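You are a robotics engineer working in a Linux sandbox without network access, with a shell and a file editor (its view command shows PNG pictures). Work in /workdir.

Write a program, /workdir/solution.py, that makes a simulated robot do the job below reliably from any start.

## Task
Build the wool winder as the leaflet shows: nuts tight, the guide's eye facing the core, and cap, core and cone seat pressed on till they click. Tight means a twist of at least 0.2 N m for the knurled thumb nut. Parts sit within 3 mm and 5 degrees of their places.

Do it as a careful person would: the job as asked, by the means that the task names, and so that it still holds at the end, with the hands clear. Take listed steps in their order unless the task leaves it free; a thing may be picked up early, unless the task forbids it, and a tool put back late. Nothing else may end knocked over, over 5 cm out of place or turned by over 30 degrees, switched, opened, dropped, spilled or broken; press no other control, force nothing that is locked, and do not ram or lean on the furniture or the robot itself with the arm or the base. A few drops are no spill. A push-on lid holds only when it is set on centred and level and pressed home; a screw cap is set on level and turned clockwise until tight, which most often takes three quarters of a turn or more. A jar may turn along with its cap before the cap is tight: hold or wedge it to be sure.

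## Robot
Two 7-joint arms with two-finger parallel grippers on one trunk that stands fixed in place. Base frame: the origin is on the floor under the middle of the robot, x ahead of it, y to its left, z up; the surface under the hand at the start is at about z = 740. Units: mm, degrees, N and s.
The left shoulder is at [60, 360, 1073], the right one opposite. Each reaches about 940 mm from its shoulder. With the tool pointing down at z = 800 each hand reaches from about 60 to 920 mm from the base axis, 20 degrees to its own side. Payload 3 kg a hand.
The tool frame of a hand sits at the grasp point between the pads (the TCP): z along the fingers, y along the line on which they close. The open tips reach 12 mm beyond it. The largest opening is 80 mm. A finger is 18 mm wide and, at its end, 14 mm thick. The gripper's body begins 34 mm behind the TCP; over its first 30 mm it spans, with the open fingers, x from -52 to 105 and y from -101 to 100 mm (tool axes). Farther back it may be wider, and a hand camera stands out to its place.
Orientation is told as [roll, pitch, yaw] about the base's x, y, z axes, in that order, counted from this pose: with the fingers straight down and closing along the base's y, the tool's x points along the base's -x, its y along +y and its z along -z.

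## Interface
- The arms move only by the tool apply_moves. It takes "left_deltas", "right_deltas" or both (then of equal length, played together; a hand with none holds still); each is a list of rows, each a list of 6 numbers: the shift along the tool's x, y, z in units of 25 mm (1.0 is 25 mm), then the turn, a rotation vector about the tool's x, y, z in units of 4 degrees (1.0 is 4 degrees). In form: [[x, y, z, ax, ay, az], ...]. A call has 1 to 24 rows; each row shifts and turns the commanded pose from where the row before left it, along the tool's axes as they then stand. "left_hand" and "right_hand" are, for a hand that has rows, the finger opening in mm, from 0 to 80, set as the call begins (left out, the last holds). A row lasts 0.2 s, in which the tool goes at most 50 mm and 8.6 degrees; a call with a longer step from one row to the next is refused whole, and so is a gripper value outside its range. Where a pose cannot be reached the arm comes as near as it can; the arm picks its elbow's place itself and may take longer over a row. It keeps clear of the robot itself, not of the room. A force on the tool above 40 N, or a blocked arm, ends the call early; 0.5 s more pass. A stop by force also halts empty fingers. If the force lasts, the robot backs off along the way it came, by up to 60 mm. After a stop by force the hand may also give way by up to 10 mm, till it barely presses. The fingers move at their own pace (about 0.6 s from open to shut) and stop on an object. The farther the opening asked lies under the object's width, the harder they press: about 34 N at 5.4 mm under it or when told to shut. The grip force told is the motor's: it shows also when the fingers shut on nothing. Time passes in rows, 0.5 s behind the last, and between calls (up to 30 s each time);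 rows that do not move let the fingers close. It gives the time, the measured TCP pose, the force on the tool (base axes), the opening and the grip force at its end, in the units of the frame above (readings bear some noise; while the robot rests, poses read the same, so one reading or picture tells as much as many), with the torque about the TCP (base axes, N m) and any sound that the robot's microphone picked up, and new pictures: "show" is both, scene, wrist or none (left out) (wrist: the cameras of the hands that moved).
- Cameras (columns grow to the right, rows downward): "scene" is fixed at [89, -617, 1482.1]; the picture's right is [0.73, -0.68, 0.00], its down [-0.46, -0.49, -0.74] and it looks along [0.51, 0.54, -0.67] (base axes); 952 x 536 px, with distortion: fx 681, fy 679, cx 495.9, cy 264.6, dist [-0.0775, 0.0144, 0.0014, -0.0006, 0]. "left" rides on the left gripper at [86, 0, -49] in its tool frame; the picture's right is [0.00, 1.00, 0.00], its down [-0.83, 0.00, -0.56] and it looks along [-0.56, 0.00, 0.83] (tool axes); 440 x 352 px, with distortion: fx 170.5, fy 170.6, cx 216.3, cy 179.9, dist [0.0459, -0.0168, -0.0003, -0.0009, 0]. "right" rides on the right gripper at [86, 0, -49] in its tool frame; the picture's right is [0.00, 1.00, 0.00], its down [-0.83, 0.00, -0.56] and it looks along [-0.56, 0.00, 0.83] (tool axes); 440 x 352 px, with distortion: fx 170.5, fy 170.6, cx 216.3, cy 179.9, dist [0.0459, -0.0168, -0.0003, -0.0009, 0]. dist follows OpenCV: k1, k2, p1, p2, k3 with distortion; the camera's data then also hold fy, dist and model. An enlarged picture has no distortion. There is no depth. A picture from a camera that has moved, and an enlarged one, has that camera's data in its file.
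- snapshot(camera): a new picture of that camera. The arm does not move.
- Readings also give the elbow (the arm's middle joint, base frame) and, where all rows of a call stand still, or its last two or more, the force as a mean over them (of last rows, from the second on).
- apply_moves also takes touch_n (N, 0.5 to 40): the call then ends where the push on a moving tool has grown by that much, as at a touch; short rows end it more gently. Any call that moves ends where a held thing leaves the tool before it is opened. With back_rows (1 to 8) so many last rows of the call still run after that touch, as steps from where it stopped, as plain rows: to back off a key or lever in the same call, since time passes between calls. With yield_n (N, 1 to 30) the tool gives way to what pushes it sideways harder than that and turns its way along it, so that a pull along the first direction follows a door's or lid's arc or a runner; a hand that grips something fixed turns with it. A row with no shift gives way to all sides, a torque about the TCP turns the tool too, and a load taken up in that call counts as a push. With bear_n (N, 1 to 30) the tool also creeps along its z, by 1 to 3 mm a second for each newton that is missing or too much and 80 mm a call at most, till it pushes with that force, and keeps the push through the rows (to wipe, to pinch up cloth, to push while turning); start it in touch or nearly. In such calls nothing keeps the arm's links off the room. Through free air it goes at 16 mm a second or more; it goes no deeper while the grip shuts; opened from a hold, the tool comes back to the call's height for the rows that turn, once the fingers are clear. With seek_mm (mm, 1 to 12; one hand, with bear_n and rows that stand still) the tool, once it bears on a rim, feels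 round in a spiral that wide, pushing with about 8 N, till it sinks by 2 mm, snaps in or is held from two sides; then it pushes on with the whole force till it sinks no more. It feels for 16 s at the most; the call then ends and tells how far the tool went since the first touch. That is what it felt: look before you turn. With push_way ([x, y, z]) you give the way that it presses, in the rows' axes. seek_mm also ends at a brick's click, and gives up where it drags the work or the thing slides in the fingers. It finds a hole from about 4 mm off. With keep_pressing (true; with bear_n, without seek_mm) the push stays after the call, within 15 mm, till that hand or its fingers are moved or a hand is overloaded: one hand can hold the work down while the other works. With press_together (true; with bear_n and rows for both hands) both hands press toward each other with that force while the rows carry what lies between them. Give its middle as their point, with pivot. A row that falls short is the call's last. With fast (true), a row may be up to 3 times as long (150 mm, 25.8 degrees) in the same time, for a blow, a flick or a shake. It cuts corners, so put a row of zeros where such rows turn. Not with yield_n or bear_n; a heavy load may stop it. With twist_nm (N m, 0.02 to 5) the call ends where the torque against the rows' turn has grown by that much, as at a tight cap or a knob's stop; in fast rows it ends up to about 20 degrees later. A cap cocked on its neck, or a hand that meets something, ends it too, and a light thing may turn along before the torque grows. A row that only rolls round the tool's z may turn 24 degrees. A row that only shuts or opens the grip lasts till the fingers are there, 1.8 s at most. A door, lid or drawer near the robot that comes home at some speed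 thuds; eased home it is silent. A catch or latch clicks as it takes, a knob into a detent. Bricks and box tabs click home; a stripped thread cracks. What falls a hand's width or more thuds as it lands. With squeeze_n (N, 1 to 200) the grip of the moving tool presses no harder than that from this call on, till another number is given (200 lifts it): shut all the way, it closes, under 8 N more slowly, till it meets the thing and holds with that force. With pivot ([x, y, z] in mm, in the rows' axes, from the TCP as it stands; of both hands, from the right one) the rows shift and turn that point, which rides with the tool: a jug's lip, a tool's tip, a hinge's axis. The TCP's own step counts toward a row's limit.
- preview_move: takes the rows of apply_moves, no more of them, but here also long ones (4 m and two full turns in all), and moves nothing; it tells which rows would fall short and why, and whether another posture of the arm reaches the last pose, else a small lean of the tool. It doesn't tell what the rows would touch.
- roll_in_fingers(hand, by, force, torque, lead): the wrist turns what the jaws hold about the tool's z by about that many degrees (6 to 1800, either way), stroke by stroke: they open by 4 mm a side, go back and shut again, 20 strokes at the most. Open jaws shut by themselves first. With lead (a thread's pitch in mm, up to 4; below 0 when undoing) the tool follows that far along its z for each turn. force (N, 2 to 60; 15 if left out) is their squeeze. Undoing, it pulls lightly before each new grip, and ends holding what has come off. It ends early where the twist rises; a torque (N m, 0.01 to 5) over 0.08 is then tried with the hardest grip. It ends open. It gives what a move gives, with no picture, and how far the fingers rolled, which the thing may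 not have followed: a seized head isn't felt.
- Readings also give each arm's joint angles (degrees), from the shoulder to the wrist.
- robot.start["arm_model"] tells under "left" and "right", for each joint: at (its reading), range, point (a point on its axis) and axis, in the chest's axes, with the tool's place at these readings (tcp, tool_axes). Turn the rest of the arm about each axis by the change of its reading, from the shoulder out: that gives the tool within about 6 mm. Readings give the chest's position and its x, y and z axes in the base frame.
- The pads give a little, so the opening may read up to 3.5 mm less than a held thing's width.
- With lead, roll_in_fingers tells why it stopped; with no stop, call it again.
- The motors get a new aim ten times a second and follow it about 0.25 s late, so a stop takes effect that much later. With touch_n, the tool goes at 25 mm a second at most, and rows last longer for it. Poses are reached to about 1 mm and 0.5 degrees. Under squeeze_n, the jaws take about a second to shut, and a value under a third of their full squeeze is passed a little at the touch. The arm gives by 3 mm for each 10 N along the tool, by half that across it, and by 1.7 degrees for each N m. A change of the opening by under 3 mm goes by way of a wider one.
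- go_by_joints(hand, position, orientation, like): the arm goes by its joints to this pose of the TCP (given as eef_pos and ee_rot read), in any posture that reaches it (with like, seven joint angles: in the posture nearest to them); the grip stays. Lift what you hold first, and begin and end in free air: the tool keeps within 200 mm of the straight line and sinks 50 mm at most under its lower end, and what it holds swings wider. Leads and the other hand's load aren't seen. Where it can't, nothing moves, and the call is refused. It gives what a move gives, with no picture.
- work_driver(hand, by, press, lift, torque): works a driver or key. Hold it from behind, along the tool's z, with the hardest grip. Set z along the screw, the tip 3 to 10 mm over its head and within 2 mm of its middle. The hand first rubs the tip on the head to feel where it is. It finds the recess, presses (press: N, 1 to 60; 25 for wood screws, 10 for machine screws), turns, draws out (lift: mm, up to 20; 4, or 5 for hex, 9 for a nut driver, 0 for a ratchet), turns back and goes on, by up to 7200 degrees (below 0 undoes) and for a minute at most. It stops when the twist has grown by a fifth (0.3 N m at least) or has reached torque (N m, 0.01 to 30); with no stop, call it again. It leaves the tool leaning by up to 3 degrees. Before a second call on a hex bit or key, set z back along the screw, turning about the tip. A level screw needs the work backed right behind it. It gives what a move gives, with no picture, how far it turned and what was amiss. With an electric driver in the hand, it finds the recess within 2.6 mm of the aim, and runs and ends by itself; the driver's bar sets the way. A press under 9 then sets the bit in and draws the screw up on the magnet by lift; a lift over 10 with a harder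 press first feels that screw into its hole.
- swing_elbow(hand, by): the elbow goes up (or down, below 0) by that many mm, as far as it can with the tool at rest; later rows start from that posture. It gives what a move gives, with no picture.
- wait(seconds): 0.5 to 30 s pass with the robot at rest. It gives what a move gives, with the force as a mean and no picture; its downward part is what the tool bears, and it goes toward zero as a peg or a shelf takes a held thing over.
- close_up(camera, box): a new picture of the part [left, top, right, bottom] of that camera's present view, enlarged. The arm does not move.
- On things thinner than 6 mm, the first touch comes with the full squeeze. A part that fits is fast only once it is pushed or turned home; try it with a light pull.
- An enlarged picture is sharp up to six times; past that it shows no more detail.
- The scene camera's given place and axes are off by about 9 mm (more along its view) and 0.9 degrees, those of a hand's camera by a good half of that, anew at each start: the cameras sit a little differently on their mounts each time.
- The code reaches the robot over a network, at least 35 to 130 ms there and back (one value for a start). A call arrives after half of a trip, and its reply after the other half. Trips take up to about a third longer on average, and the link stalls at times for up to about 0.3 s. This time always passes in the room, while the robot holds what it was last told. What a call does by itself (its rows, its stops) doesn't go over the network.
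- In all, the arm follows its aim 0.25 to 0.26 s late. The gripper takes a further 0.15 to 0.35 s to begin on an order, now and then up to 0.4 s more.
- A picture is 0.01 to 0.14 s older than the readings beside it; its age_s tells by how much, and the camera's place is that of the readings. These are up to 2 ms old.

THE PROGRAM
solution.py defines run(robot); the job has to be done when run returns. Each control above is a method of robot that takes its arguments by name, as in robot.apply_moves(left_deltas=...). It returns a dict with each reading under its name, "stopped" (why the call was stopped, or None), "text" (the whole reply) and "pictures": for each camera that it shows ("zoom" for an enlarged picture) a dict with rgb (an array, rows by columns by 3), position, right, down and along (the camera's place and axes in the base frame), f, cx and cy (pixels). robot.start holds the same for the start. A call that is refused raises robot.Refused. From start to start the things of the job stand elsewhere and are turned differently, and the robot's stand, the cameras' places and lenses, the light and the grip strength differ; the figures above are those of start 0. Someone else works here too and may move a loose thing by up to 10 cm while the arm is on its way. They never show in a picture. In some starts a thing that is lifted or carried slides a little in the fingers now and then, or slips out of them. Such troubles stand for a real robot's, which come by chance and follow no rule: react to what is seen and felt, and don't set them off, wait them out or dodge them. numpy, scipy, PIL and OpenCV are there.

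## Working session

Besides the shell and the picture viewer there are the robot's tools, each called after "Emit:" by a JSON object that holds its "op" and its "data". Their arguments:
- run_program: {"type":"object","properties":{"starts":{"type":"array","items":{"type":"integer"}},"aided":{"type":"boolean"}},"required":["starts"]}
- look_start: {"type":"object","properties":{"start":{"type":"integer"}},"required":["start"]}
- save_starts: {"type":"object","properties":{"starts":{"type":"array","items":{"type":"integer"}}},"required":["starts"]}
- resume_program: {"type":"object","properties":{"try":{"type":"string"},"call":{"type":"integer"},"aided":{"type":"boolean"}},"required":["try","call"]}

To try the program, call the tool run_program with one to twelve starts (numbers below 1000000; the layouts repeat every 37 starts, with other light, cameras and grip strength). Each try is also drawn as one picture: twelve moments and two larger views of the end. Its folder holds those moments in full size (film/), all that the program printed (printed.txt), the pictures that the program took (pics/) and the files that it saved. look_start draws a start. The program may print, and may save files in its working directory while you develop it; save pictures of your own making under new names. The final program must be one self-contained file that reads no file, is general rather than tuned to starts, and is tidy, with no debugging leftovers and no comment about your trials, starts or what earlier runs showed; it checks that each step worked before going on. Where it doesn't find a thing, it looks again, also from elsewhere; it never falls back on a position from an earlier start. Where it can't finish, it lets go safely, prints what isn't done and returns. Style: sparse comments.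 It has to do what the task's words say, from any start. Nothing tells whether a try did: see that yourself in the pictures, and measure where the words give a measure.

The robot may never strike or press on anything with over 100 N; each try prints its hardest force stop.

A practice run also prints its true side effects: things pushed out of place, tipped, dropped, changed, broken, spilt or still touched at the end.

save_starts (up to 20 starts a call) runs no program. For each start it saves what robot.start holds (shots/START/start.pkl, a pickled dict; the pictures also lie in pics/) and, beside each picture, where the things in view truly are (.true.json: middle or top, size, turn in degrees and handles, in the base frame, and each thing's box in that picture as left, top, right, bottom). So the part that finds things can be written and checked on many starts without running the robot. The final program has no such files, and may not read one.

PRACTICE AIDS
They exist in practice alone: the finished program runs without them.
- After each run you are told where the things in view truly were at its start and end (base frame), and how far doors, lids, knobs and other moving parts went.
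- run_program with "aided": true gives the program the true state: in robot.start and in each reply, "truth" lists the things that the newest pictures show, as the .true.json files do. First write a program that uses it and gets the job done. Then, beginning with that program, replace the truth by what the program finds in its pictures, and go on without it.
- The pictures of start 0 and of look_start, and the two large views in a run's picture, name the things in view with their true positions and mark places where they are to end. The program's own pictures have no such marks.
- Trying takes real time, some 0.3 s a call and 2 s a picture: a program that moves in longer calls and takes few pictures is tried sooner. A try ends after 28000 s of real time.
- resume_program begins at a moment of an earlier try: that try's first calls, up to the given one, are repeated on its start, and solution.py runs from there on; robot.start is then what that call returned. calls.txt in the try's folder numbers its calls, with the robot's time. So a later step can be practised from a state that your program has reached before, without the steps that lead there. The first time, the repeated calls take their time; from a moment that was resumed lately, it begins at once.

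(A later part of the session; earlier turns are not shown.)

```bash
cd /workdir/dev; cat m_job.py | sed -n 420,700p
```

```text
        top = self.spot(seat).raised(seat.entry - seat.height).p
        view = arm.look(np.r_[thing.corners, [top, top - 25 * UP] + [other.thing.centre for other in beneath]], 14)
        self.feel_load(arm, view)
        shift = np.zeros(3)
        if usable:
            world.shade([view], Thing(CAP, Pose(top)), [world.base])
            shift = refine([view], BASE, arm.base, (0.7, 0.7, 0.01, 0.001, 0.001, 0.001)).p - arm.base.p
        note('  base shift', usable, shift)
        if kind in KEYED:
            self.verify(view, self.seated(KEYED[kind][0]))
        doubtful = [other for other in beneath if check and self.verify(view, other.thing) is False]
        if doubtful:
            self.inspect(doubtful)
            return self.aim(arm, seat, goal, False)
        return self.nearest(seat, thing.pose).shifted(shift + arm.base.p - world.base.pose.p)

    def nearest(self, seat, pose):
        goal = min((goal for goal, _ in self.goals(seat)), key=lambda goal: norm(turn_of(goal.R.T @ pose.R)))
        free = seat.kind.round and seat.kind not in KEYED
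        return Pose(goal.p, swing(pose.axis, goal.axis) @ pose.R) if free else goal

    def verify(self, view, thing):
        """Whether a picture shows a thing on its seat; None if it cannot tell."""
        kind = thing.kind
        view.blockers = []
        whole = len(Edges(view, kind.shape, thing.pose).points)
        self.world.shade([view], thing)
        if len(Edges(view, kind.shape, thing.pose).points) < max(20, 0.3 * whole):
            return None
        start = snap(view, kind, spins(kind, thing.pose, 1.5) if kind.round else spins(kind, thing.pose, 2, 20), 1.5)
        pose = refine([view], kind, start, (0.7, 0.7, 0.7, 0.2, 0.2, 3))
        fit = support([view], kind, pose)
        note('  verify', kind.name, fit, pose.p - thing.pose.p, 'turn', wrap(pose.yaw - thing.pose.yaw))
        if fit > 0.35 * kind.clarity:
            thing.pose = Pose(thing.pose.p, rot_z(pose.yaw - thing.pose.yaw) @ thing.pose.R)
        return fit > 0.35 * kind.clarity

    def insert(self, arm, seat, goal):
        thing, kind = arm.load, seat.kind
        middle = goal(kind.middle)[2]
        self.bring(arm, goal.raised(seat.entry + 5 - seat.height - seat.drop))
        depth = {'screw': 7.0, 'press': 6.0}.get(seat.finish, 2.0)
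        step = KEYED[kind][1] if kind in KEYED else 0
        wiggles = iter(step * np.array([0.15, -0.3, 0.45, -0.6]))
        for _ in range(8):
            left = self.lower(arm, middle - 1.5 * (not seat.drop)) - 1.5 * (not seat.drop)
            note('  lowered', left, 'force', arm.force, 'off', (thing.pose.p - goal.p)[:2])
            if left < depth:
                return
            self.seek(arm)
            before, left = left, thing.centre[2] - middle
            note('  sought', left, 'force', arm.force, 'off', (thing.pose.p - goal.p)[:2], arm.text.split('\n')[0][:150])
            if left < depth:
                return
            if left > before - 1.5:
                angle = next(wiggles, None) if step and left < 14 else None
                if angle is None:
                    break
                arm.go([arm.pose.raised(3), goal.raised(left + 3).turned(UP * (wrap(thing.pose.yaw - goal.yaw) + angle))
                        @ arm.grip.inv])
        arm.go(arm.pose.raised(seat.entry + 12 - seat.height - left), mm=10)
        raise Trouble(f'the {kind.name} did not go on')

    def seek(self, arm):
        down = arm.aim.R.T @ -UP
        arm.pause(2, bear_n=10, seek_mm=4, **({'push_way': down.tolist()} if down[2] < 0.999 else {}))

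    def fit(self, seat):
        thing = self.loose(seat.kind)
        move = self.take(thing, seat)
        if move is None:
            return
        arm, goal = move.arm, move.goal
        if move.then:
            self.hand_over(arm, move.then)
            arm = move.then.arm
            goal = Planner(self.world, thing).place(arm, self.goals(seat)) if seat.kind is GUIDE else None
        if not goal or not (move.seat or move.then):
            return self.set_down(arm, goal)
        if seat.kind is PLATTER:
            self.read_socket(arm)
            goal = self.nearest(seat, goal @ move.grip.inv @ arm.grip)
        goal = self.aim(arm, seat, goal)
        clicks = arm.clicks
        self.insert(arm, seat, goal)
        above = thing.centre[2] - goal(seat.kind.middle)[2] if seat.finish else -seat.drop
        turned = wrap(thing.pose.yaw - goal.yaw) * seat.kind.round
        self.let_go(arm)
        thing.pose, thing.seat, seat.thing = goal.raised(above).turned(UP * turned), seat, thing
        seat.done = seat.finish is None or seat.finish == 'press' and arm.clicks > clicks
        if not self.verify(arm.look(thing.corners), thing):
            self.inspect([seat])

    def inspect(self, seats):
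        """Looks, from several sides if need be, whether the parts on these seats are there."""
        views = []
        for thing in [seat.thing for seat in seats if seat.thing]:
            verdicts, own = [self.verify(view, thing) for view in views if view.scale(thing.centre) > 2.5], []
            while not any(verdicts) and len(own) < (3 if False in verdicts else 1):
                own.append(self.world.visit(thing.centre, 160, 60, seen_from=own, pitches=(20, 35, 0), thing=thing))
                verdicts.append(self.verify(own[-1], thing))
            views += own
            if not any(verdicts) and False in verdicts:
                self.forget(thing)
                raise Trouble(f'the {thing.kind.name} is not on its seat')

    def read_socket(self, arm):
        """Shows the platter's underside to the other hand, to learn how its hexagon is turned."""
        other, thing, upright = self.world.other(arm), arm.load, arm.aim
        turns = [arm.grip.R @ rot_z(a) @ turn([0, 16, 0]) for a in range(0, 360, 90)]
        self.meet(arm, [Pose(arm.grip.p - R @ (170 * LENS.axis + LENS.p), R) for R in turns], 80)
        view = other.look(thing.corners, 6)
        pose = refine([view], PLATTER, snap(view, PLATTER, [thing.pose], 8.0, view.pose.R.T[:2]), (2, 2, 2, 3, 3, 3))
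        turns = spins(SOCKET_RIM, pose, 1.0)
        fits = [support([view], SOCKET_RIM, snap(view, SOCKET_RIM, [p], 1.0, view.pose.R.T[:2])) for p in turns]
        pose = refine([view], SOCKET_RIM, turns[int(np.argmax(fits))], (1, 1, 1, 2, 2, 2))
        note('socket', support([view], PLATTER, pose), max(fits), np.median(fits), pose.p - thing.pose.p)
        arm.grip = arm.grip @ Pose(R=rot_z((thing.pose.inv @ pose).yaw))
        self.world.park(other)
        self.world.travel(arm, Pose(arm.aim.p, upright.R))

    def press(self, seat):
        """Presses a part home with the shut fingertips."""
        world, thing = self.world, seat.thing
        home, terrain, options = self.spot(seat).p, world.terrain(thing), []
        top = home + UP * (thing.kind.height + 12)
        for arm, yaw in itertools.product(world.arms, range(0, 360, 15)):
            tool = pointing_down(top, yaw)
            if terrain.gap(tool(hand_cloud(10))) > 4:
                options.append((arm.strain(tool.p, tool.R) + arm.effort(tool), arm, tool))
        _, arm, tool = min(options, key=lambda option: option[0])
        world.travel(arm, tool.raised(thing.pose.p[2] - home[2] + 8))
        arm.pause(opening=0)
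        clicks = arm.clicks
        for force in (30, 38):
            arm.go(tool.raised(-14), mm=1.5, touch_n=force)
            note('  pressed', arm.pose.p[2] - top[2], arm.force, [x for x in arm.text.split('\n') if 'heard' in x])
            arm.go(tool.raised(30), mm=20)
            if arm.clicks > clicks:
                thing.pose, seat.done = Pose(home, thing.pose.R), True
                return
        raise Trouble(f'the {thing.kind.name} did not click')

    def sweep(self, seat):
        """The arm that can turn farthest on a nut in one stroke, and the turns between which it can."""
        terrain, options, yaws = self.world.terrain(), [], np.arange(-180, 180, 4)
        tools = [pointing_down(self.spot(seat).p + UP * NUT_GRIP, yaw) for yaw in yaws]
        clear = np.array([terrain.gap(np.r_[tool.shifted((5, 5, 0))(HAND_CLOUD), tool.shifted((-5, 5, 0))(HAND_CLOUD),
                                            tool.shifted((0, -7, 0))(HAND_CLOUD)]) > 4 for tool in tools])
        for arm in self.world.arms:
            free = clear & (arm.strain(*stacked(tools)) < 2.2)
            for ok, run in itertools.groupby((arm.sign * arm.posture(*stacked(tools))[1]).argsort(), free.__getitem__):
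                run = list(run)
                if ok:
                    options.append((4 * len(run) - 4 - 12 * arm.effort(tools[run[-1]]), arm, yaws[run[-1]], 4 * len(run) - 4))
        return max(options, key=lambda option: option[0])[1:]

    def screw(self, seat):
        """Runs a nut down in long strokes with a light grip, then tightens it."""
        thing, (arm, yaw, span) = seat.thing, self.sweep(seat)
        note('screw', arm.side, yaw, span, thing.pose.p - self.spot(seat).p)
        width = NUT.holds[0].width
        tool = pointing_down(thing.pose.p + UP * NUT_GRIP, yaw)
        self.world.travel(arm, tool.raised(25), width + SLACK)
        arm.go(tool, mm=5, touch_n=10)
        for _ in range(int(3900 / span)):
            arm.pause(opening=0, squeeze_n=12)
            arm.go(arm.aim.raised(-span / 360))
            start = arm.pose
            running = arm.roll(span, twist_nm=0.1)
            turned = wrap(start.yaw - arm.pose.yaw - 170) + 170
            note('  stroke', turned, 'z', arm.pose.p[2] - TABLE - NUT_GRIP, 'w', arm.width, arm.force, arm.torque, arm.stopped)
            arm.pause(opening=width + 7)
            arm.roll(-turned)
            if not running:
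                break
        tight = self.tighten(arm, span)
        arm.pause(opening=width + SLACK)
        arm.go(backed(arm.pose, 42), mm=20)
        if not tight:
            raise Trouble('the nut is not tight yet')
        thing.pose, seat.done = self.spot(seat), True

    @staticmethod
    def tighten(arm, span):
        """Turns with the hardest grip till the fingers slide; tells whether the twist was then enough."""
        arm.pause(opening=0, squeeze_n=200)
        arm.roll(40, 1.5, twist_nm=0.5)
        for _ in range(int((min(span, 110) - 40) / 5)):
            note('  torque', arm.pose.yaw, arm.force, arm.torque, arm.stopped)
            if arm.torque[2] > TIGHT:
                return True
            arm.roll(5, 1.3)
        return False

    def recover(self, trouble):
        """Frees the hands after a step that went wrong."""
        for arm in self.world.arms:
            arm.rebase()
            if arm.load and isinstance(trouble, Slipped):
                thing, arm.load = arm.load, None
                self.forget(thing)
            if not arm.load and self.world.terrain().gap(arm.pose(hand_cloud(arm.width)), True) < 20:
                arm.go(backed(arm.pose, 45), mm=15)
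        if isinstance(trouble, Blocked):
            for arm in self.world.arms:
                high = arm.pose.raised(max(TABLE + 270 - arm.pose.p[2], 0))
                arm.go([high, high.shifted((min(640 - high.p[0], 0), 0, 0))], mm=30)
                arm.unwind()

    def step(self):
        """Does the next thing that the job needs; tells whether there was any."""
        world = self.world
        holding = [arm for arm in world.arms if arm.load]
        seat = next((seat for seat in self.seats if not seat.done), None)
        wound = [arm for arm in world.arms if arm.wound and norm(arm.pose.p - arm.park.p) > 40]
        if not world.surveyed:
            world.survey(self.tries)
        elif holding:
            self.set_down(holding[0])
        elif wound:
            world.park(wound[0])
        elif seat is None:
            self.inspect([seat for seat in self.seats if not self.locked(seat)])
            for arm in world.arms:
                world.park(arm)
            return False
        elif seat.thing:
            getattr(self, seat.finish)(seat)
        elif above := [other for other in self.seats if other.thing and other.covers(seat)]:
            self.put_aside(above[-1].thing)
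        else:
            self.fit(seat)
        return True

    def locked(self, seat):
        return any((other.finish == 'screw' and other.thing or other.finish and other.done)
                   and (other is seat or other.covers(seat)) for other in self.seats)

    def build(self):
        trouble, record = None, 0
        while self.tries < PATIENCE:
            try:
                if trouble:
                    self.recover(trouble)
                trouble = None
                if not self.step():
                    return
            except self.failures as error:
                trouble = error
                note('TROUBLE', repr(trouble), [(a.side, a.pose.p, a.stopped) for a in self.world.arms])
            done = sum(seat.done for seat in self.seats)
            self.tries, record = (0, done) if done > record else (self.tries + 1, record)
        self.give_up(trouble)

    def give_up(self, trouble):
        with contextlib.suppress(*self.failures):
            self.recover(trouble)
        for arm in self.world.arms:
            with contextlib.suppress(*self.failures):
                if arm.load:
                    self.set_down(arm)
            with contextlib.suppress(*self.failures):
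                if arm.load:
                    self.lower(arm, TABLE, 4.0)
                    self.let_go(arm)
                self.world.park(arm)
        left = [seat.kind.name for seat in self.seats if not seat.done]
        print(f'Stopped: {trouble or "too many steps"}. Not done:', ', '.join(left) or 'the last check')


def run(robot):
    Job(robot).build()
```

```bash
cd /workdir/dev; cat m_world.py
```

```text
# ---------------------------------------------------------------- the table

class Thing:
    def __init__(self, kind, pose):
        self.kind, self.pose, self.seat, self.taken_from = kind, pose, None, None
        self.scores, self.blob, self.views, self.hinders = {kind: 0.0}, None, [], None

    @property
    def centre(self):
        return self.pose(self.kind.middle)

    @property
    def corners(self):
        return self.pose(self.kind.corners)

    def accounts_for(self, other):
        inner = other.pose(0.7 * (other.kind.cloud[::7] - other.kind.middle) + other.kind.middle)
        return (self.kind.shape.distance(self.pose.inv(inner)).min() < 0
                or other.kind.colours[0] in self.kind.colours + self.kind.trim
                and other.blob.view.silhouette(self.kind.shape, self.pose)[other.blob.mask].mean() > 0.6)


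class Grid:
    CORNER, EXTENT = np.array([100.0, -950.0]), np.array([1200.0, 1900.0])

    def __init__(self, cell):
        self.cell, self.size = cell, (self.EXTENT / cell).astype(int)

    def cells(self, points):
        index = np.clip(((points[..., :2] - self.CORNER) / self.cell + 0.5).astype(int), 0, self.size - 1)
        return index[..., 0], index[..., 1]

    def spots(self, index):
        return self.CORNER + np.asarray(index) * self.cell


class Terrain(Grid):
    """The height of whatever stands on each spot of the table, widened a little and a lot."""

    def __init__(self, things):
        super().__init__(1.5)
        heights = np.full(self.size, TABLE, np.float32)
        for thing in things:
            points = thing.pose(thing.kind.cloud)
            np.maximum.at(heights, self.cells(points), points[:, 2].astype(np.float32))
        self.near = cv2.dilate(heights, disc_of(2))
        self.wide = cv2.dilate(self.near, disc_of(8))

    def gap(self, points, wide=False):
        return (points[..., 2] - (self.wide if wide else self.near)[self.cells(points)]).min(-1)


class Plan(Grid):
    """Pictures laid together on a level plane."""

    def __init__(self, views, height, mask_of):
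        super().__init__(3.5)
        points = at_height(self.spots(np.indices(self.size).reshape(2, -1).T), TABLE + height)
        total, count = np.zeros((2, *self.size), np.float32)
        for view in views:
            pixels = view.project(points).reshape(*self.size, 2).astype(np.float32)
            shown = ~view.silhouette(*view.hand)
            total += cv2.remap((mask_of(view) & shown).astype(np.float32), pixels, None, cv2.INTER_LINEAR)
            count += cv2.remap(shown.astype(np.float32), pixels, None, cv2.INTER_LINEAR)
        self.share = total / np.maximum(count, 0.01)

    def outline(self):
        solid = cv2.morphologyEx((self.share > 0.4).astype(np.uint8), cv2.MORPH_OPEN, disc_of(3))
        contour = max(cv2.findContours(solid, cv2.RETR_EXTERNAL, cv2.CHAIN_APPROX_SIMPLE)[0], key=cv2.contourArea)
        return self.spots(cv2.convexHull(contour)[:, 0, ::-1])

    def match(self, inner, outer, yaws):
        """The pose on the table at which one rectangle is filled best, and a wider one around it least."""
        half, best = int(np.linalg.norm(outer, axis=1).max() / self.cell) + 1, []
        spots = (np.indices((2 * half + 1,) * 2).transpose(1, 2, 0) - half) * self.cell
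        for yaw in yaws:
            local = spots @ rot_z(yaw)[:2, :2]
            body, rim = (((local > box[0]) & (local < box[2])).all(-1) for box in (inner, outer))
            rim &= ~body
            score = cv2.filter2D(self.share, -1, body / body.sum() - rim / rim.sum())
            best.append((score.max(), yaw, self.spots(np.unravel_index(score.argmax(), score.shape))))
        score, yaw, spot = max(best, key=lambda entry: entry[0])
        return Pose([*spot, TABLE], rot_z(yaw)) if score > 0.45 else None


def find_plate(views, kind, outline, top, mask_of, lift=0.0):
    """The two poses, end for end, of a flat oblong thing."""
    middle = np.r_[outline.mean(0), -lift]
    inner = outline - middle[:2]
    pose = Plan(views, top + lift, mask_of).match(inner, inner + 12 * np.sign(inner), range(0, 180, 5))
    if pose is None:
        raise Trouble(f'the {kind.name} is not in sight')
    return [pose @ Pose(R=rot_z(a)) @ Pose(-middle) for a in (0, 180)]


def best_views(views, kind, pose, count=4):
    corners, middle = pose(kind.corners[::3]), pose(kind.middle)
    merits = [(view.shows(corners) and view.sees(corners), view.scale(middle), view) for view in views]
    return [view for share, scale, view in sorted(merits, key=lambda m: -m[0] ** 3 * m[1]) if share > 0.3][:count]


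def settle(views, kind, pose, radius=8.0, reaches=(3, 1.6, 0.9, 0.6)):
    """Fits a thing that rests on a level surface; gives how well it fits, and the pose."""
    views = best_views(views, kind, pose)
    if not views:
        return 0.0, pose
    upright = angle_between(pose.axis, UP) < 3
    if upright and kind.round:
        poses = spins(kind, pose, 2.0)
    else:
        poses = [pose.turned(UP * a, pose(kind.middle)) for a in np.arange(-4, 5) * 50 / max(kind.radius, 25)]
    lean = 0.01 if upright else 2.0
    pose = refine(views, kind, snap(views[0], kind, poses, radius), (3, 3, 0.15, lean, lean, 3), reaches=reaches)
    return support(views, kind, pose), pose


def meeting_point(views, pixels):
    """The point nearest to the rays through these pixels."""
    across = [np.eye(3) - np.outer(d, d) for d in (unit(view.rays(at)) for view, at in zip(views, pixels))]
    return np.linalg.solve(sum(across), sum(A @ view.pose.p for A, view in zip(across, views)))


def orientations(kind):
    count = 160 if kind.round else 90
    z = 1 - (2 * np.arange(count) + 1) / count
    a = np.arange(count) * np.pi * (3 - np.sqrt(5))
    axes = np.r_[[UP], np.c_[np.sqrt(1 - z * z) * np.cos(a), np.sqrt(1 - z * z) * np.sin(a), z], [-UP]]
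    turns = [0] if kind.round else range(0, kind.period, 24)
    return [swing(UP, axis) @ rot_z(t) for axis in axes if axis[2] > -0.1 or not kind.flips for t in turns]


def fit_freely(blobs, kind):
    """Fits a thing that may lie in any way to its patches in pictures from different sides."""
    eyes, views = [blob.view for blob in blobs], list(dict.fromkeys(blob.view for blob in blobs))
    centre = meeting_point(eyes, [blob.centre for blob in blobs])

    def sunk(pose):
        return max(TABLE - 1.5 - pose(kind.corners)[:, 2].min(), 0)

    def tried(R):
        pose = Pose(centre - R @ kind.middle, R)
        shown = [blob.shown(kind, pose) for blob in blobs]
        if all(mask.any() for mask in shown):
            pose = pose.shifted(centre - meeting_point(eyes, [centre_of(mask) for mask in shown]))
        return np.mean([blob.overlap(kind, pose) for blob in blobs]) - sunk(pose) / 100, pose

    def best(turns, count):
        return [pose for _, pose in sorted(map(tried, turns), key=lambda entry: -entry[0])[:count]]

    starts = best(orientations(kind), 6) + best([rot_z(a) @ R for R in kind.rests for a in range(0, 360, 12)
                                                 if not (a and kind.round and abs(R[2, 2]) > 0.99)], 4)
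    starts += best([R for R in kind.rests if kind.round and abs(R[2, 2]) > 0.99], 2)
    fits = []
    for pose in starts:
        pose = snap(views[0], kind, spins(kind, pose, 3.0) if kind.round else [pose], 4.0, views[0].pose.R.T[:2])
        pose = refine(views, kind, pose, (4, 4, 4, 10, 10, 10), reaches=(4, 3, 2, 1.4, 0.9, 0.6))
        fit = support(views, kind, pose) - sunk(pose) / 10
        fits.append((fit + 0.7 * np.mean([blob.overlap(kind, pose) for blob in blobs]), fit, pose))
    return max(fits, key=lambda entry: entry[0])[1:]


class World:
    """The two arms and what they have seen."""

    def __init__(self, robot):
        self.robot, self.arms = robot, [Arm(robot, 'left'), Arm(robot, 'right')]
        self.things, self.base, self.table, self.rack, self.surveyed = [], None, None, None, False
        self.misses = []

    def other(self, arm):
        return self.arms[arm is self.arms[0]]

    def parts(self, kind=None):
        return [thing for thing in self.things if thing.kind in ([kind] if kind else PARTS)]

    def terrain(self, *without):
        held = [arm.load for arm in self.arms]
        return Terrain([thing for thing in self.things if thing not in held and thing not in without])

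    # moving

    def route(self, arm, goal, opening):
        """A path over and around the things on the table; a load is kept low."""
        terrain, cloud = self.terrain(), hand_cloud(max(opening, arm.width))
        if arm.load:
            cloud = np.r_[cloud, arm.grip(arm.load.kind.cloud)]
        line, R = stacked(arm.glide(arm.aim, goal))
        span = (line[-1] - line[0]) * [1, 1, 0]
        t, near = np.linspace(0, 1, len(line)), norm(span) < 25 and len(line) < 12
        clouds, options = (cloud if near else thinned(cloud, 11)) @ R.transpose(0, 2, 1), []
        clouds = np.concatenate([clouds, arm.wrist(line, R) - line[:, None]], 1)
        for bow, skew in [(0, 1)] + list(itertools.product((-0.4, -0.2, 0.2, 0.4), (0.6, 1, 1.7))) * (norm(span) > 70):
            p = line + np.outer(np.sin(np.pi * t ** skew) * bow, np.cross(span, UP))
            z = p[:, 2] - terrain.gap(clouds + p[:, None], not near) + (3 if near else 14 if arm.load else 22)
            if not arm.load or near:
                z = np.maximum(z, np.maximum(p[:, 2], TABLE + 110 * (norm(span) > 70)))
            z = np.r_[line[0, 2], ndimage.maximum_filter1d(z, 1 if near else 7), line[-1, 2]]
            p[:, 2] = np.minimum(np.maximum.accumulate(z), np.maximum.accumulate(z[::-1])[::-1])[1:-1]
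            length = np.linalg.norm(np.diff(p, axis=0), axis=1).sum()
            beyond = np.isinf(arm.strain(p, R)).sum() + (p[:, 0] < 260).sum()
            options.append((length * (1 + (p[:, 2].mean() - TABLE) / 60) + 300 * abs(bow) + 2000 * beyond, p))
        p = min(options, key=lambda option: option[0])[1]
        if p[:, 2].max() > TABLE + 480:
            raise Trouble('there is no clear way')
        path = [Pose(*pose) for pose in zip(p, R)]
        return path[:1] * int(p[0, 2] > line[0, 2] + 4) + path + path[-1:] * int(p[-1, 2] > line[-1, 2] + 4) + [goal]

    def travel(self, arm, goal, opening=None, alone=True):
        if alone:
            self.park(self.other(arm))
        path = self.route(arm, goal, arm.width if opening is None else opening)
        if not arm.go(path, opening, mm=32 if arm.load else 48):
            raise Blocked(f'the {arm.side} arm did not get through')

    def park(self, arm):
        if norm(arm.pose.p - arm.park.p) > 40:
            self.travel(arm, arm.park, alone=False)
            if arm.wound and not arm.load:
                note('unwind', arm.side, arm.joints)
                arm.unwind()

    def vantage(self, arms, centre, distance, seen_from=(), pitches=(0, 20, -18), facing=None, thing=None):
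        """An arm and a pose for it whose camera sees a point, from a new side."""
        terrain, cloud, options = self.terrain(), thinned(hand_cloud(80), 11), []
        for arm, yaw, pitch, far in itertools.product(arms, range(0, 360, 20), pitches, (1, 1.35, 1.8)):
            R = pointing_down(centre, yaw, pitch).R
            sight = R @ LENS.axis
            tool = Pose(centre - sight * distance * far - R @ LENS.p, R)
            cost = arm.strain(tool.p, R) + 4 * (far - 1) + 0.3 * (pitch != pitches[0]) + arm.effort(tool)
            if np.isfinite(cost) and terrain.gap(np.r_[tool(cloud), arm.wrist(tool.p, R)], True) > 10:
                cost += sum(max(55 - angle_between(sight, centre - view.pose.p), 0) / 5 for view in seen_from)
                cost += 0 if facing is None else abs(wrap(yaw - facing)) / 12
                if thing:
                    cost += 6 * (1 - self.openness(thing, tool(LENS.p)))
                else:
                    cost += 4 * (terrain.gap(centre - np.outer(np.arange(40, distance, 3), sight)) < 0)
                options.append((cost, arm, tool))
        if not options:
            raise Trouble('no camera can get there')
        return min(options, key=lambda option: option[0])[1:]

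    def visit(self, centre, distance, radius, arms=None, **options):
        arm, tool = self.vantage(arms or [arm for arm in self.arms if not arm.load], centre, distance, **options)
        self.travel(arm, tool, 80)
        return arm.look(centre[None], radius)

    # looking

    def blockers(self, thing, eye, without=()):
        """The shapes and poses of the things that may hide a thing from an eye."""
        others = [other for other in self.things if other.kind.colours and other is not thing and other not in without]
        centres, radii = np.array([other.centre for other in others]), [other.kind.radius for other in others]
        ray = thing.centre + np.outer(np.linspace(0, 1, 25), eye - thing.centre)
        near = np.linalg.norm(ray[:, None] - centres, axis=2).min(0) - radii < thing.kind.radius
        return [(other.kind.shape, other.pose) for other in itertools.compress(others, near)]

    def shade(self, views, thing, without=()):
        for view in views:
            view.blockers = [view.hand] + self.blockers(thing, view.pose.p, without)
        return views

    def openness(self, thing, eye):
        """The share of a thing's edges that no other thing hides from an eye."""
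        points = thing.pose(thing.kind.shape.edges(thing.pose.inv(eye))[0][::4])
        hidden = [shape.hides(pose.inv(points), pose.inv(eye)) for shape, pose in self.blockers(thing, eye)]
        return 1 - np.any(hidden, 0).mean()

    def overview(self, attempt):
        """Pictures of the whole table, from other places at each attempt."""
        views, shift = [], ((0, 0), (70, -70), (-50, 60), (130, 20), (0, -140))[attempt % 5]
        for arm in self.arms:
            pictures = []
            for x, z, pitch, lefts in ((500, 1130, 24, (10, 218)), (600, 1080, 0, (20, 200))):
                tool = pointing_down([0, 0, 0], 0, pitch)
                tool = tool.shifted([x + shift[0], (290 + shift[1]) * arm.sign, z] - tool(LENS.p))
                self.travel(arm, tool, 80, alone=False)
                pictures += [arm.picture((left, 60, left + 220, 236)) for left in lefts]
            if arm.base is None:
                arm.camera.balance(pictures)
            self.park(arm)
            views += pictures
        return views

    def calibrate(self, arm, views, base):
        """Fits the place of the hand's camera, and the base's, to pictures of the base from several sides."""
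        outline = base(at_height(BASE_OUTLINE, PLATE))
        views = [view for view in views if view.camera is arm.camera]
        for u, yaw in ((20, 60), (60, -20), (120, -100), (50, -170)):
            centre = base([90 + arm.sign * (u - 90), -20, PLATE])
            views.append(self.visit(centre, 235, 135, [arm], pitches=(8, 0, 20), facing=arm.sign * yaw))
        used = [view for view in views if view.shows(np.r_[outline, [base.p]]) > 0.3]

        def fit(views, shape, reaches, x=None):
            def place(x):
                arm.camera.mount = x[:7]
                for view in views:
                    view.update()
                return base.turned(x[10:]).shifted(x[7:10])

            x = adjust(views, shape, place, (8, 8, 8, 1, 1, 1, 0.3, 20, 20, 0.2, 0.02, 0.02, 3), reaches, x)
            return x, place(x)

        bare = [view.showing(view.mask('table')) for view in used]
        x, _ = fit(bare, Shape().outline(BASE_OUTLINE, PLATE / 2, 60), (24, 16, 10, 6, 4))
        _, arm.base = fit(used, BASE.shape, (5, 3.5, 2.5, 1.6, 1.1, 0.8, 0.6), x)
        for view in views:
            view.update()
        if support(used, BASE, arm.base) < 0.45:
            raise Trouble(f'the {arm.side} camera does not make out the base')
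        return views

    def find_base(self, views):
        ends = find_plate(views, BASE, BASE_OUTLINE, PLATE, lambda view: view.mask('blue'))
        blue, label = Plan(views, PLATE, lambda view: view.mask('blue')), patch(*at_height(LABEL, 0)[[0, 1, 3, 2]], 3)
        self.base = Thing(BASE, min(ends, key=lambda pose: blue.share[blue.cells(pose(label))].mean()))

    def find_leaflet(self, views):
        self.table = Plan(views, 0, lambda view: view.mask('table')).outline()
        leaflet = Plan(views, 0, lambda view: ~view.mask('table')).match(
            rectangle(-210, 210, 0, 25), rectangle(-235, 235, -18, 10), np.arange(-111, -68, 3))
        if leaflet is None:
            raise Trouble('the leaflet is not in sight')
        self.things = [self.base, Thing(LEAFLET, leaflet), Thing(WALL, leaflet)]

    def find_holders(self, views):
        """The cover on its stand and the guide in its rack."""
        ends = find_plate(views, RACK, rectangle(-30, 30, -20, 147), 7, lambda view: view.mask('wood', 'yellow'))
        self.rack = Thing(RACK, max((settle(views, RACK, pose) for pose in ends), key=lambda fit: fit[0])[1])
        guides = [self.rack.pose @ Pose([0, 0, 8], rot_z(a)) for a in (0, 90)]
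        guide = Thing(GUIDE, max(guides, key=lambda pose: support(views, GUIDE, pose)))
        ends = find_plate(views, COVER, rectangle(-70.3, 166.4, -26, 26), 6,
                          lambda view: view.mask('plain') & ~self.covered(view)[0], lift=14.0)
        cover = max((settle(views, COVER, pose) for pose in ends), key=lambda fit: fit[0])[1]
        self.things += [self.rack, guide, Thing(STAND, cover.raised(-14)), Thing(COVER, cover)]

    def covered(self, view, *without):
        """The pixels that known things account for, and those off the table."""
        known = view.silhouette(*view.hand)
        for thing in self.things:
            kind = thing.kind
            if kind.colours and thing not in without and view.shows(thing.corners, -150):
                grow = disc_of(1 + min(view.scale(thing.centre), 8) * (6 if kind is LEAFLET else 1.5))
                parts = [(FITTINGS, ['plain'])] * (kind is BASE) + [(kind.shape, kind.colours + kind.trim)]
                for shape, colours in parts:
                    grown = cv2.dilate(view.silhouette(shape, thing.pose).view(np.uint8), grow)
                    known |= grown.view(bool) & view.mask(*colours)
        top = np.zeros((240, 380), np.uint8)
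        grid = Grid(5.0)
        cv2.fillConvexPoly(top, np.array(grid.cells(self.table)).T[:, ::-1].astype(np.int32), 1)
        spots = view.on_level(np.indices(view.size[::-1]).transpose(1, 2, 0)[..., ::-1], TABLE)
        return known, cv2.erode(top, disc_of(1))[grid.cells(spots)] == 0

    def blobs(self, view, kind, known, outside, whole=False):
        mask, tone = view.mask(*kind.colours, *kind.trim * whole) & ~known & ~outside, view.sorted[1]
        mask &= (tone > 0.7 * kind.tone[0]) & (tone < 1.25 * kind.tone[1])
        scale = view.scale(view.on_level(view.size / 2, TABLE))
        solid = cv2.morphologyEx(mask.view(np.uint8), cv2.MORPH_OPEN, disc_of(max(1, 0.6 * scale)))
        solid = cv2.morphologyEx(solid, cv2.MORPH_CLOSE, disc_of(2.5 * scale))
        telling = ~known & ~outside & ~view.mask(*kind.trim * (not whole))
        for contour in cv2.findContours(solid, cv2.RETR_EXTERNAL, cv2.CHAIN_APPROX_SIMPLE)[0]:
            area = cv2.contourArea(contour) / view.scale(view.on_level(contour[:, 0].mean(0), TABLE + 15)) ** 2
            if 0.12 * kind.areas[0] < area < 1.8 * kind.areas[1]:
                yield Blob(view, cv2.drawContours(np.zeros_like(solid), [contour], 0, 1, -1).view(bool), telling)

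    def level(self, point, margin=0.0):
        for thing, outline, height in ((self.base, BASE_OUTLINE, PLATE), (self.rack, RACK.corners[:4, :2], 7)):
            q = thing.pose.inv(point)[:2]
            if ((q > outline[0] - margin) & (q < outline[2] + margin)).all():
                return TABLE + height
        return TABLE

    def lies_plainly(self, thing):
        """Whether a thing's height and lean go without saying."""
        low = thing.corners[:, 2].min() < TABLE + 2 and self.level(thing.centre, thing.kind.radius + 5) == TABLE
        return bool(thing.seat) or abs(thing.pose.axis[2]) > 0.998 and (low and thing.kind.round
                                                                        or thing.kind in (COVER, GUIDE))

    def guesses(self, blob, kind, tumbled):
        """The ways for a part of this kind to make a patch, with how well they cover it."""
        level, options = self.level(blob.view.on_level(blob.centre, TABLE + 20)), []
        for R in kind.rests if tumbled or kind is CRANK else kind.rests[:1]:
            yaws = [0] if kind.round and abs(R[2, 2]) > 0.99 else range(0, 360, 24)
            poses = [blob.place(kind, Pose(R=rot_z(yaw)) @ kind.resting(R, level)) for yaw in yaws]
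            options.append(max(((blob.overlap(kind, pose), pose) for pose in poses), key=lambda entry: entry[0]))
        options.sort(key=lambda option: -option[0])
        return [(overlap, pose, blob, kind) for overlap, pose in options[:3] if overlap > 0.75 * options[0][0]]

    def sightings(self, views, kinds, tumbled, without=()):
        """Parts of these kinds that the views may show, the likeliest first."""
        guesses, found = [], []
        for view in views:
            known, outside = self.covered(view, *without)
            for kind in kinds:
                for blob in self.blobs(view, kind, known, outside):
                    guesses += self.guesses(blob, kind, tumbled)
        tried = []
        for overlap, pose, blob, kind in sorted(guesses, key=lambda guess: -guess[0] * guess[2].view.shows(
                guess[1](guess[3].corners))):
            thing = Thing(kind, pose)
            if overlap < 0.25 or any(other.kind is kind and norm(other.centre - thing.centre) < 7
                                     and angle_between(other.pose.axis, pose.axis) < 25 for other in tried):
                continue
            tried.append(Thing(kind, pose))
            near = best_views(self.shade(views, thing, without), kind, pose)
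            if near and (kind is CRANK or overlap > 0.85
                         or support(near[:1], kind, snap(near[0], kind, [pose], 5.0)) > 0.15):
                fit, thing.pose = settle(near, kind, pose, 6.0, (1.6, 0.9))
                thing.scores[kind] = (fit + blob.overlap(kind, thing.pose) / 2) * blob.fits_tone(kind)
                thing.blob = blob
                found.append(thing)
        return sorted(found, key=lambda thing: -thing.scores[thing.kind] + 0.05 * (thing.pose.axis[2] < 0.9))

    def identify(self, views, tumbled=True, effort=0):
        """Adds the missing parts that the views show; look-alikes keep a score for each kind."""
        for coloured in (True, False):
            kinds = [kind for kind in PARTS if (kind.colours[0] != 'plain') == coloured and self.lacks(kind)]
            new = []
            for thing in self.sightings(views, kinds, tumbled) if kinds else ():
                kind, score = thing.kind, thing.scores[thing.kind]
                clash = [other for other in self.parts()
                         if norm(other.centre - thing.centre) < 130 and other.accounts_for(thing)]
                if not clash and score > (0.3 if coloured else 0.5) - 0.03 * effort and self.lacks(kind):
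                    new.append(thing)
                    self.things.append(thing)
                    thing.scores = {**dict.fromkeys(alikes(kind), 0.0), kind: score}
                for other in clash:
                    if other in new and kind in other.scores:
                        other.scores[kind] = max(other.scores[kind], score)
            for thing in new:
                if thing.kind is CRANK and not self.study(thing):
                    self.things.remove(thing)

    def lacks(self, kind):
        return sum(len(self.parts(other)) - other.count for other in alikes(kind)) < 0

    def survey(self, attempt=0):
        views = self.overview(attempt)
        self.find_base(views)
        self.find_leaflet(views)
        views = [view for arm in self.arms for view in self.calibrate(arm, views, self.base.pose)]
        self.find_leaflet(views)
        self.base.pose = self.arms[0].base
        self.find_holders(views)
        self.identify(views, tumbled=False)
        self.surveyed = True
        return views

    def search(self, kind, near, effort):
        """Looks for a missing part: where it was last, then all over the table."""
        views = []
        for distance in (230, 330) if near is not None and not effort else ():
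            views.append(self.visit(np.r_[near[:2], TABLE], distance, 0.62 * distance, seen_from=views,
                                    pitches=(20, 0, -18)))
            self.identify(views)
            if not self.lacks(kind):
                return
        self.identify(self.overview(effort + 1), effort=effort)

    def examine(self, view, thing):
        """Checks in a close picture what a thing is and where it lies."""
        views, fits = self.shade([view] + thing.views, thing), []
        if thing.views:
            pose = refine(views, thing.kind, thing.pose, (1, 1, 1, 2, 2, 2))
            fits.append((support([view], thing.kind, pose), pose, thing.kind))
        else:
            for kind in alikes(thing.kind) if len(thing.scores) > 1 else [thing.kind]:
                pose = thing.pose.raised((thing.kind.height - kind.height) * min(thing.pose.axis[2], 0))
                fits.append((*settle(views, kind, pose, 10.0), kind))
        fit, pose, kind = max(fits, key=lambda entry: entry[0] / entry[2].clarity)
        note('examine', thing.kind.name, [(k.name, round(float(f), 2)) for f, _, k in fits], pose.p - thing.pose.p)
        if fit < 0.38 * kind.clarity or norm((pose.p - thing.pose.p)[:2]) > 5 and kind.round:
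            return False
        thing.kind, thing.pose, thing.scores = kind, pose, {kind: 2.0}
        return True

    def study(self, thing):
        """Works out from several sides how a thing lies."""
        views, blobs, kind = [], [], thing.kind
        while len({blob.view for blob in blobs}) < 2:
            if len(views) == 4:
                return False
            view = self.visit(thing.centre, 130 + kind.radius, kind.radius + 30, seen_from=views)
            views.append(view)
            for whole in {False, bool(kind.trim)}:
                patches = [(norm(blob.centre - view.project(thing.centre)) / view.scale(thing.centre), blob)
                           for blob in self.blobs(view, kind, *self.covered(view, thing), whole)]
                blobs += [blob for off, blob in sorted(patches, key=lambda entry: entry[0])[:1] if off < kind.radius + 15]
        self.shade(views, thing)
        kinds = alikes(kind) if thing.scores[kind] < 2 else [kind]
        fits = [(*fit_freely(blobs, kind), kind) for kind in kinds]
        fit, pose, kind = max(fits, key=lambda entry: entry[0] / entry[2].clarity)
        note('study', [(k.name, round(float(f), 2)) for f, _, k in fits], pose(kind.middle), pose.axis)
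        if fit < 0.4 * kind.clarity:
            return False
        if not kind.period:
            pose = pose @ Pose(R=rot_z(heading(pose.R[2])))
        thing.kind, thing.pose, thing.scores, thing.views = kind, pose, {kind: 2.0}, views
        return True
```

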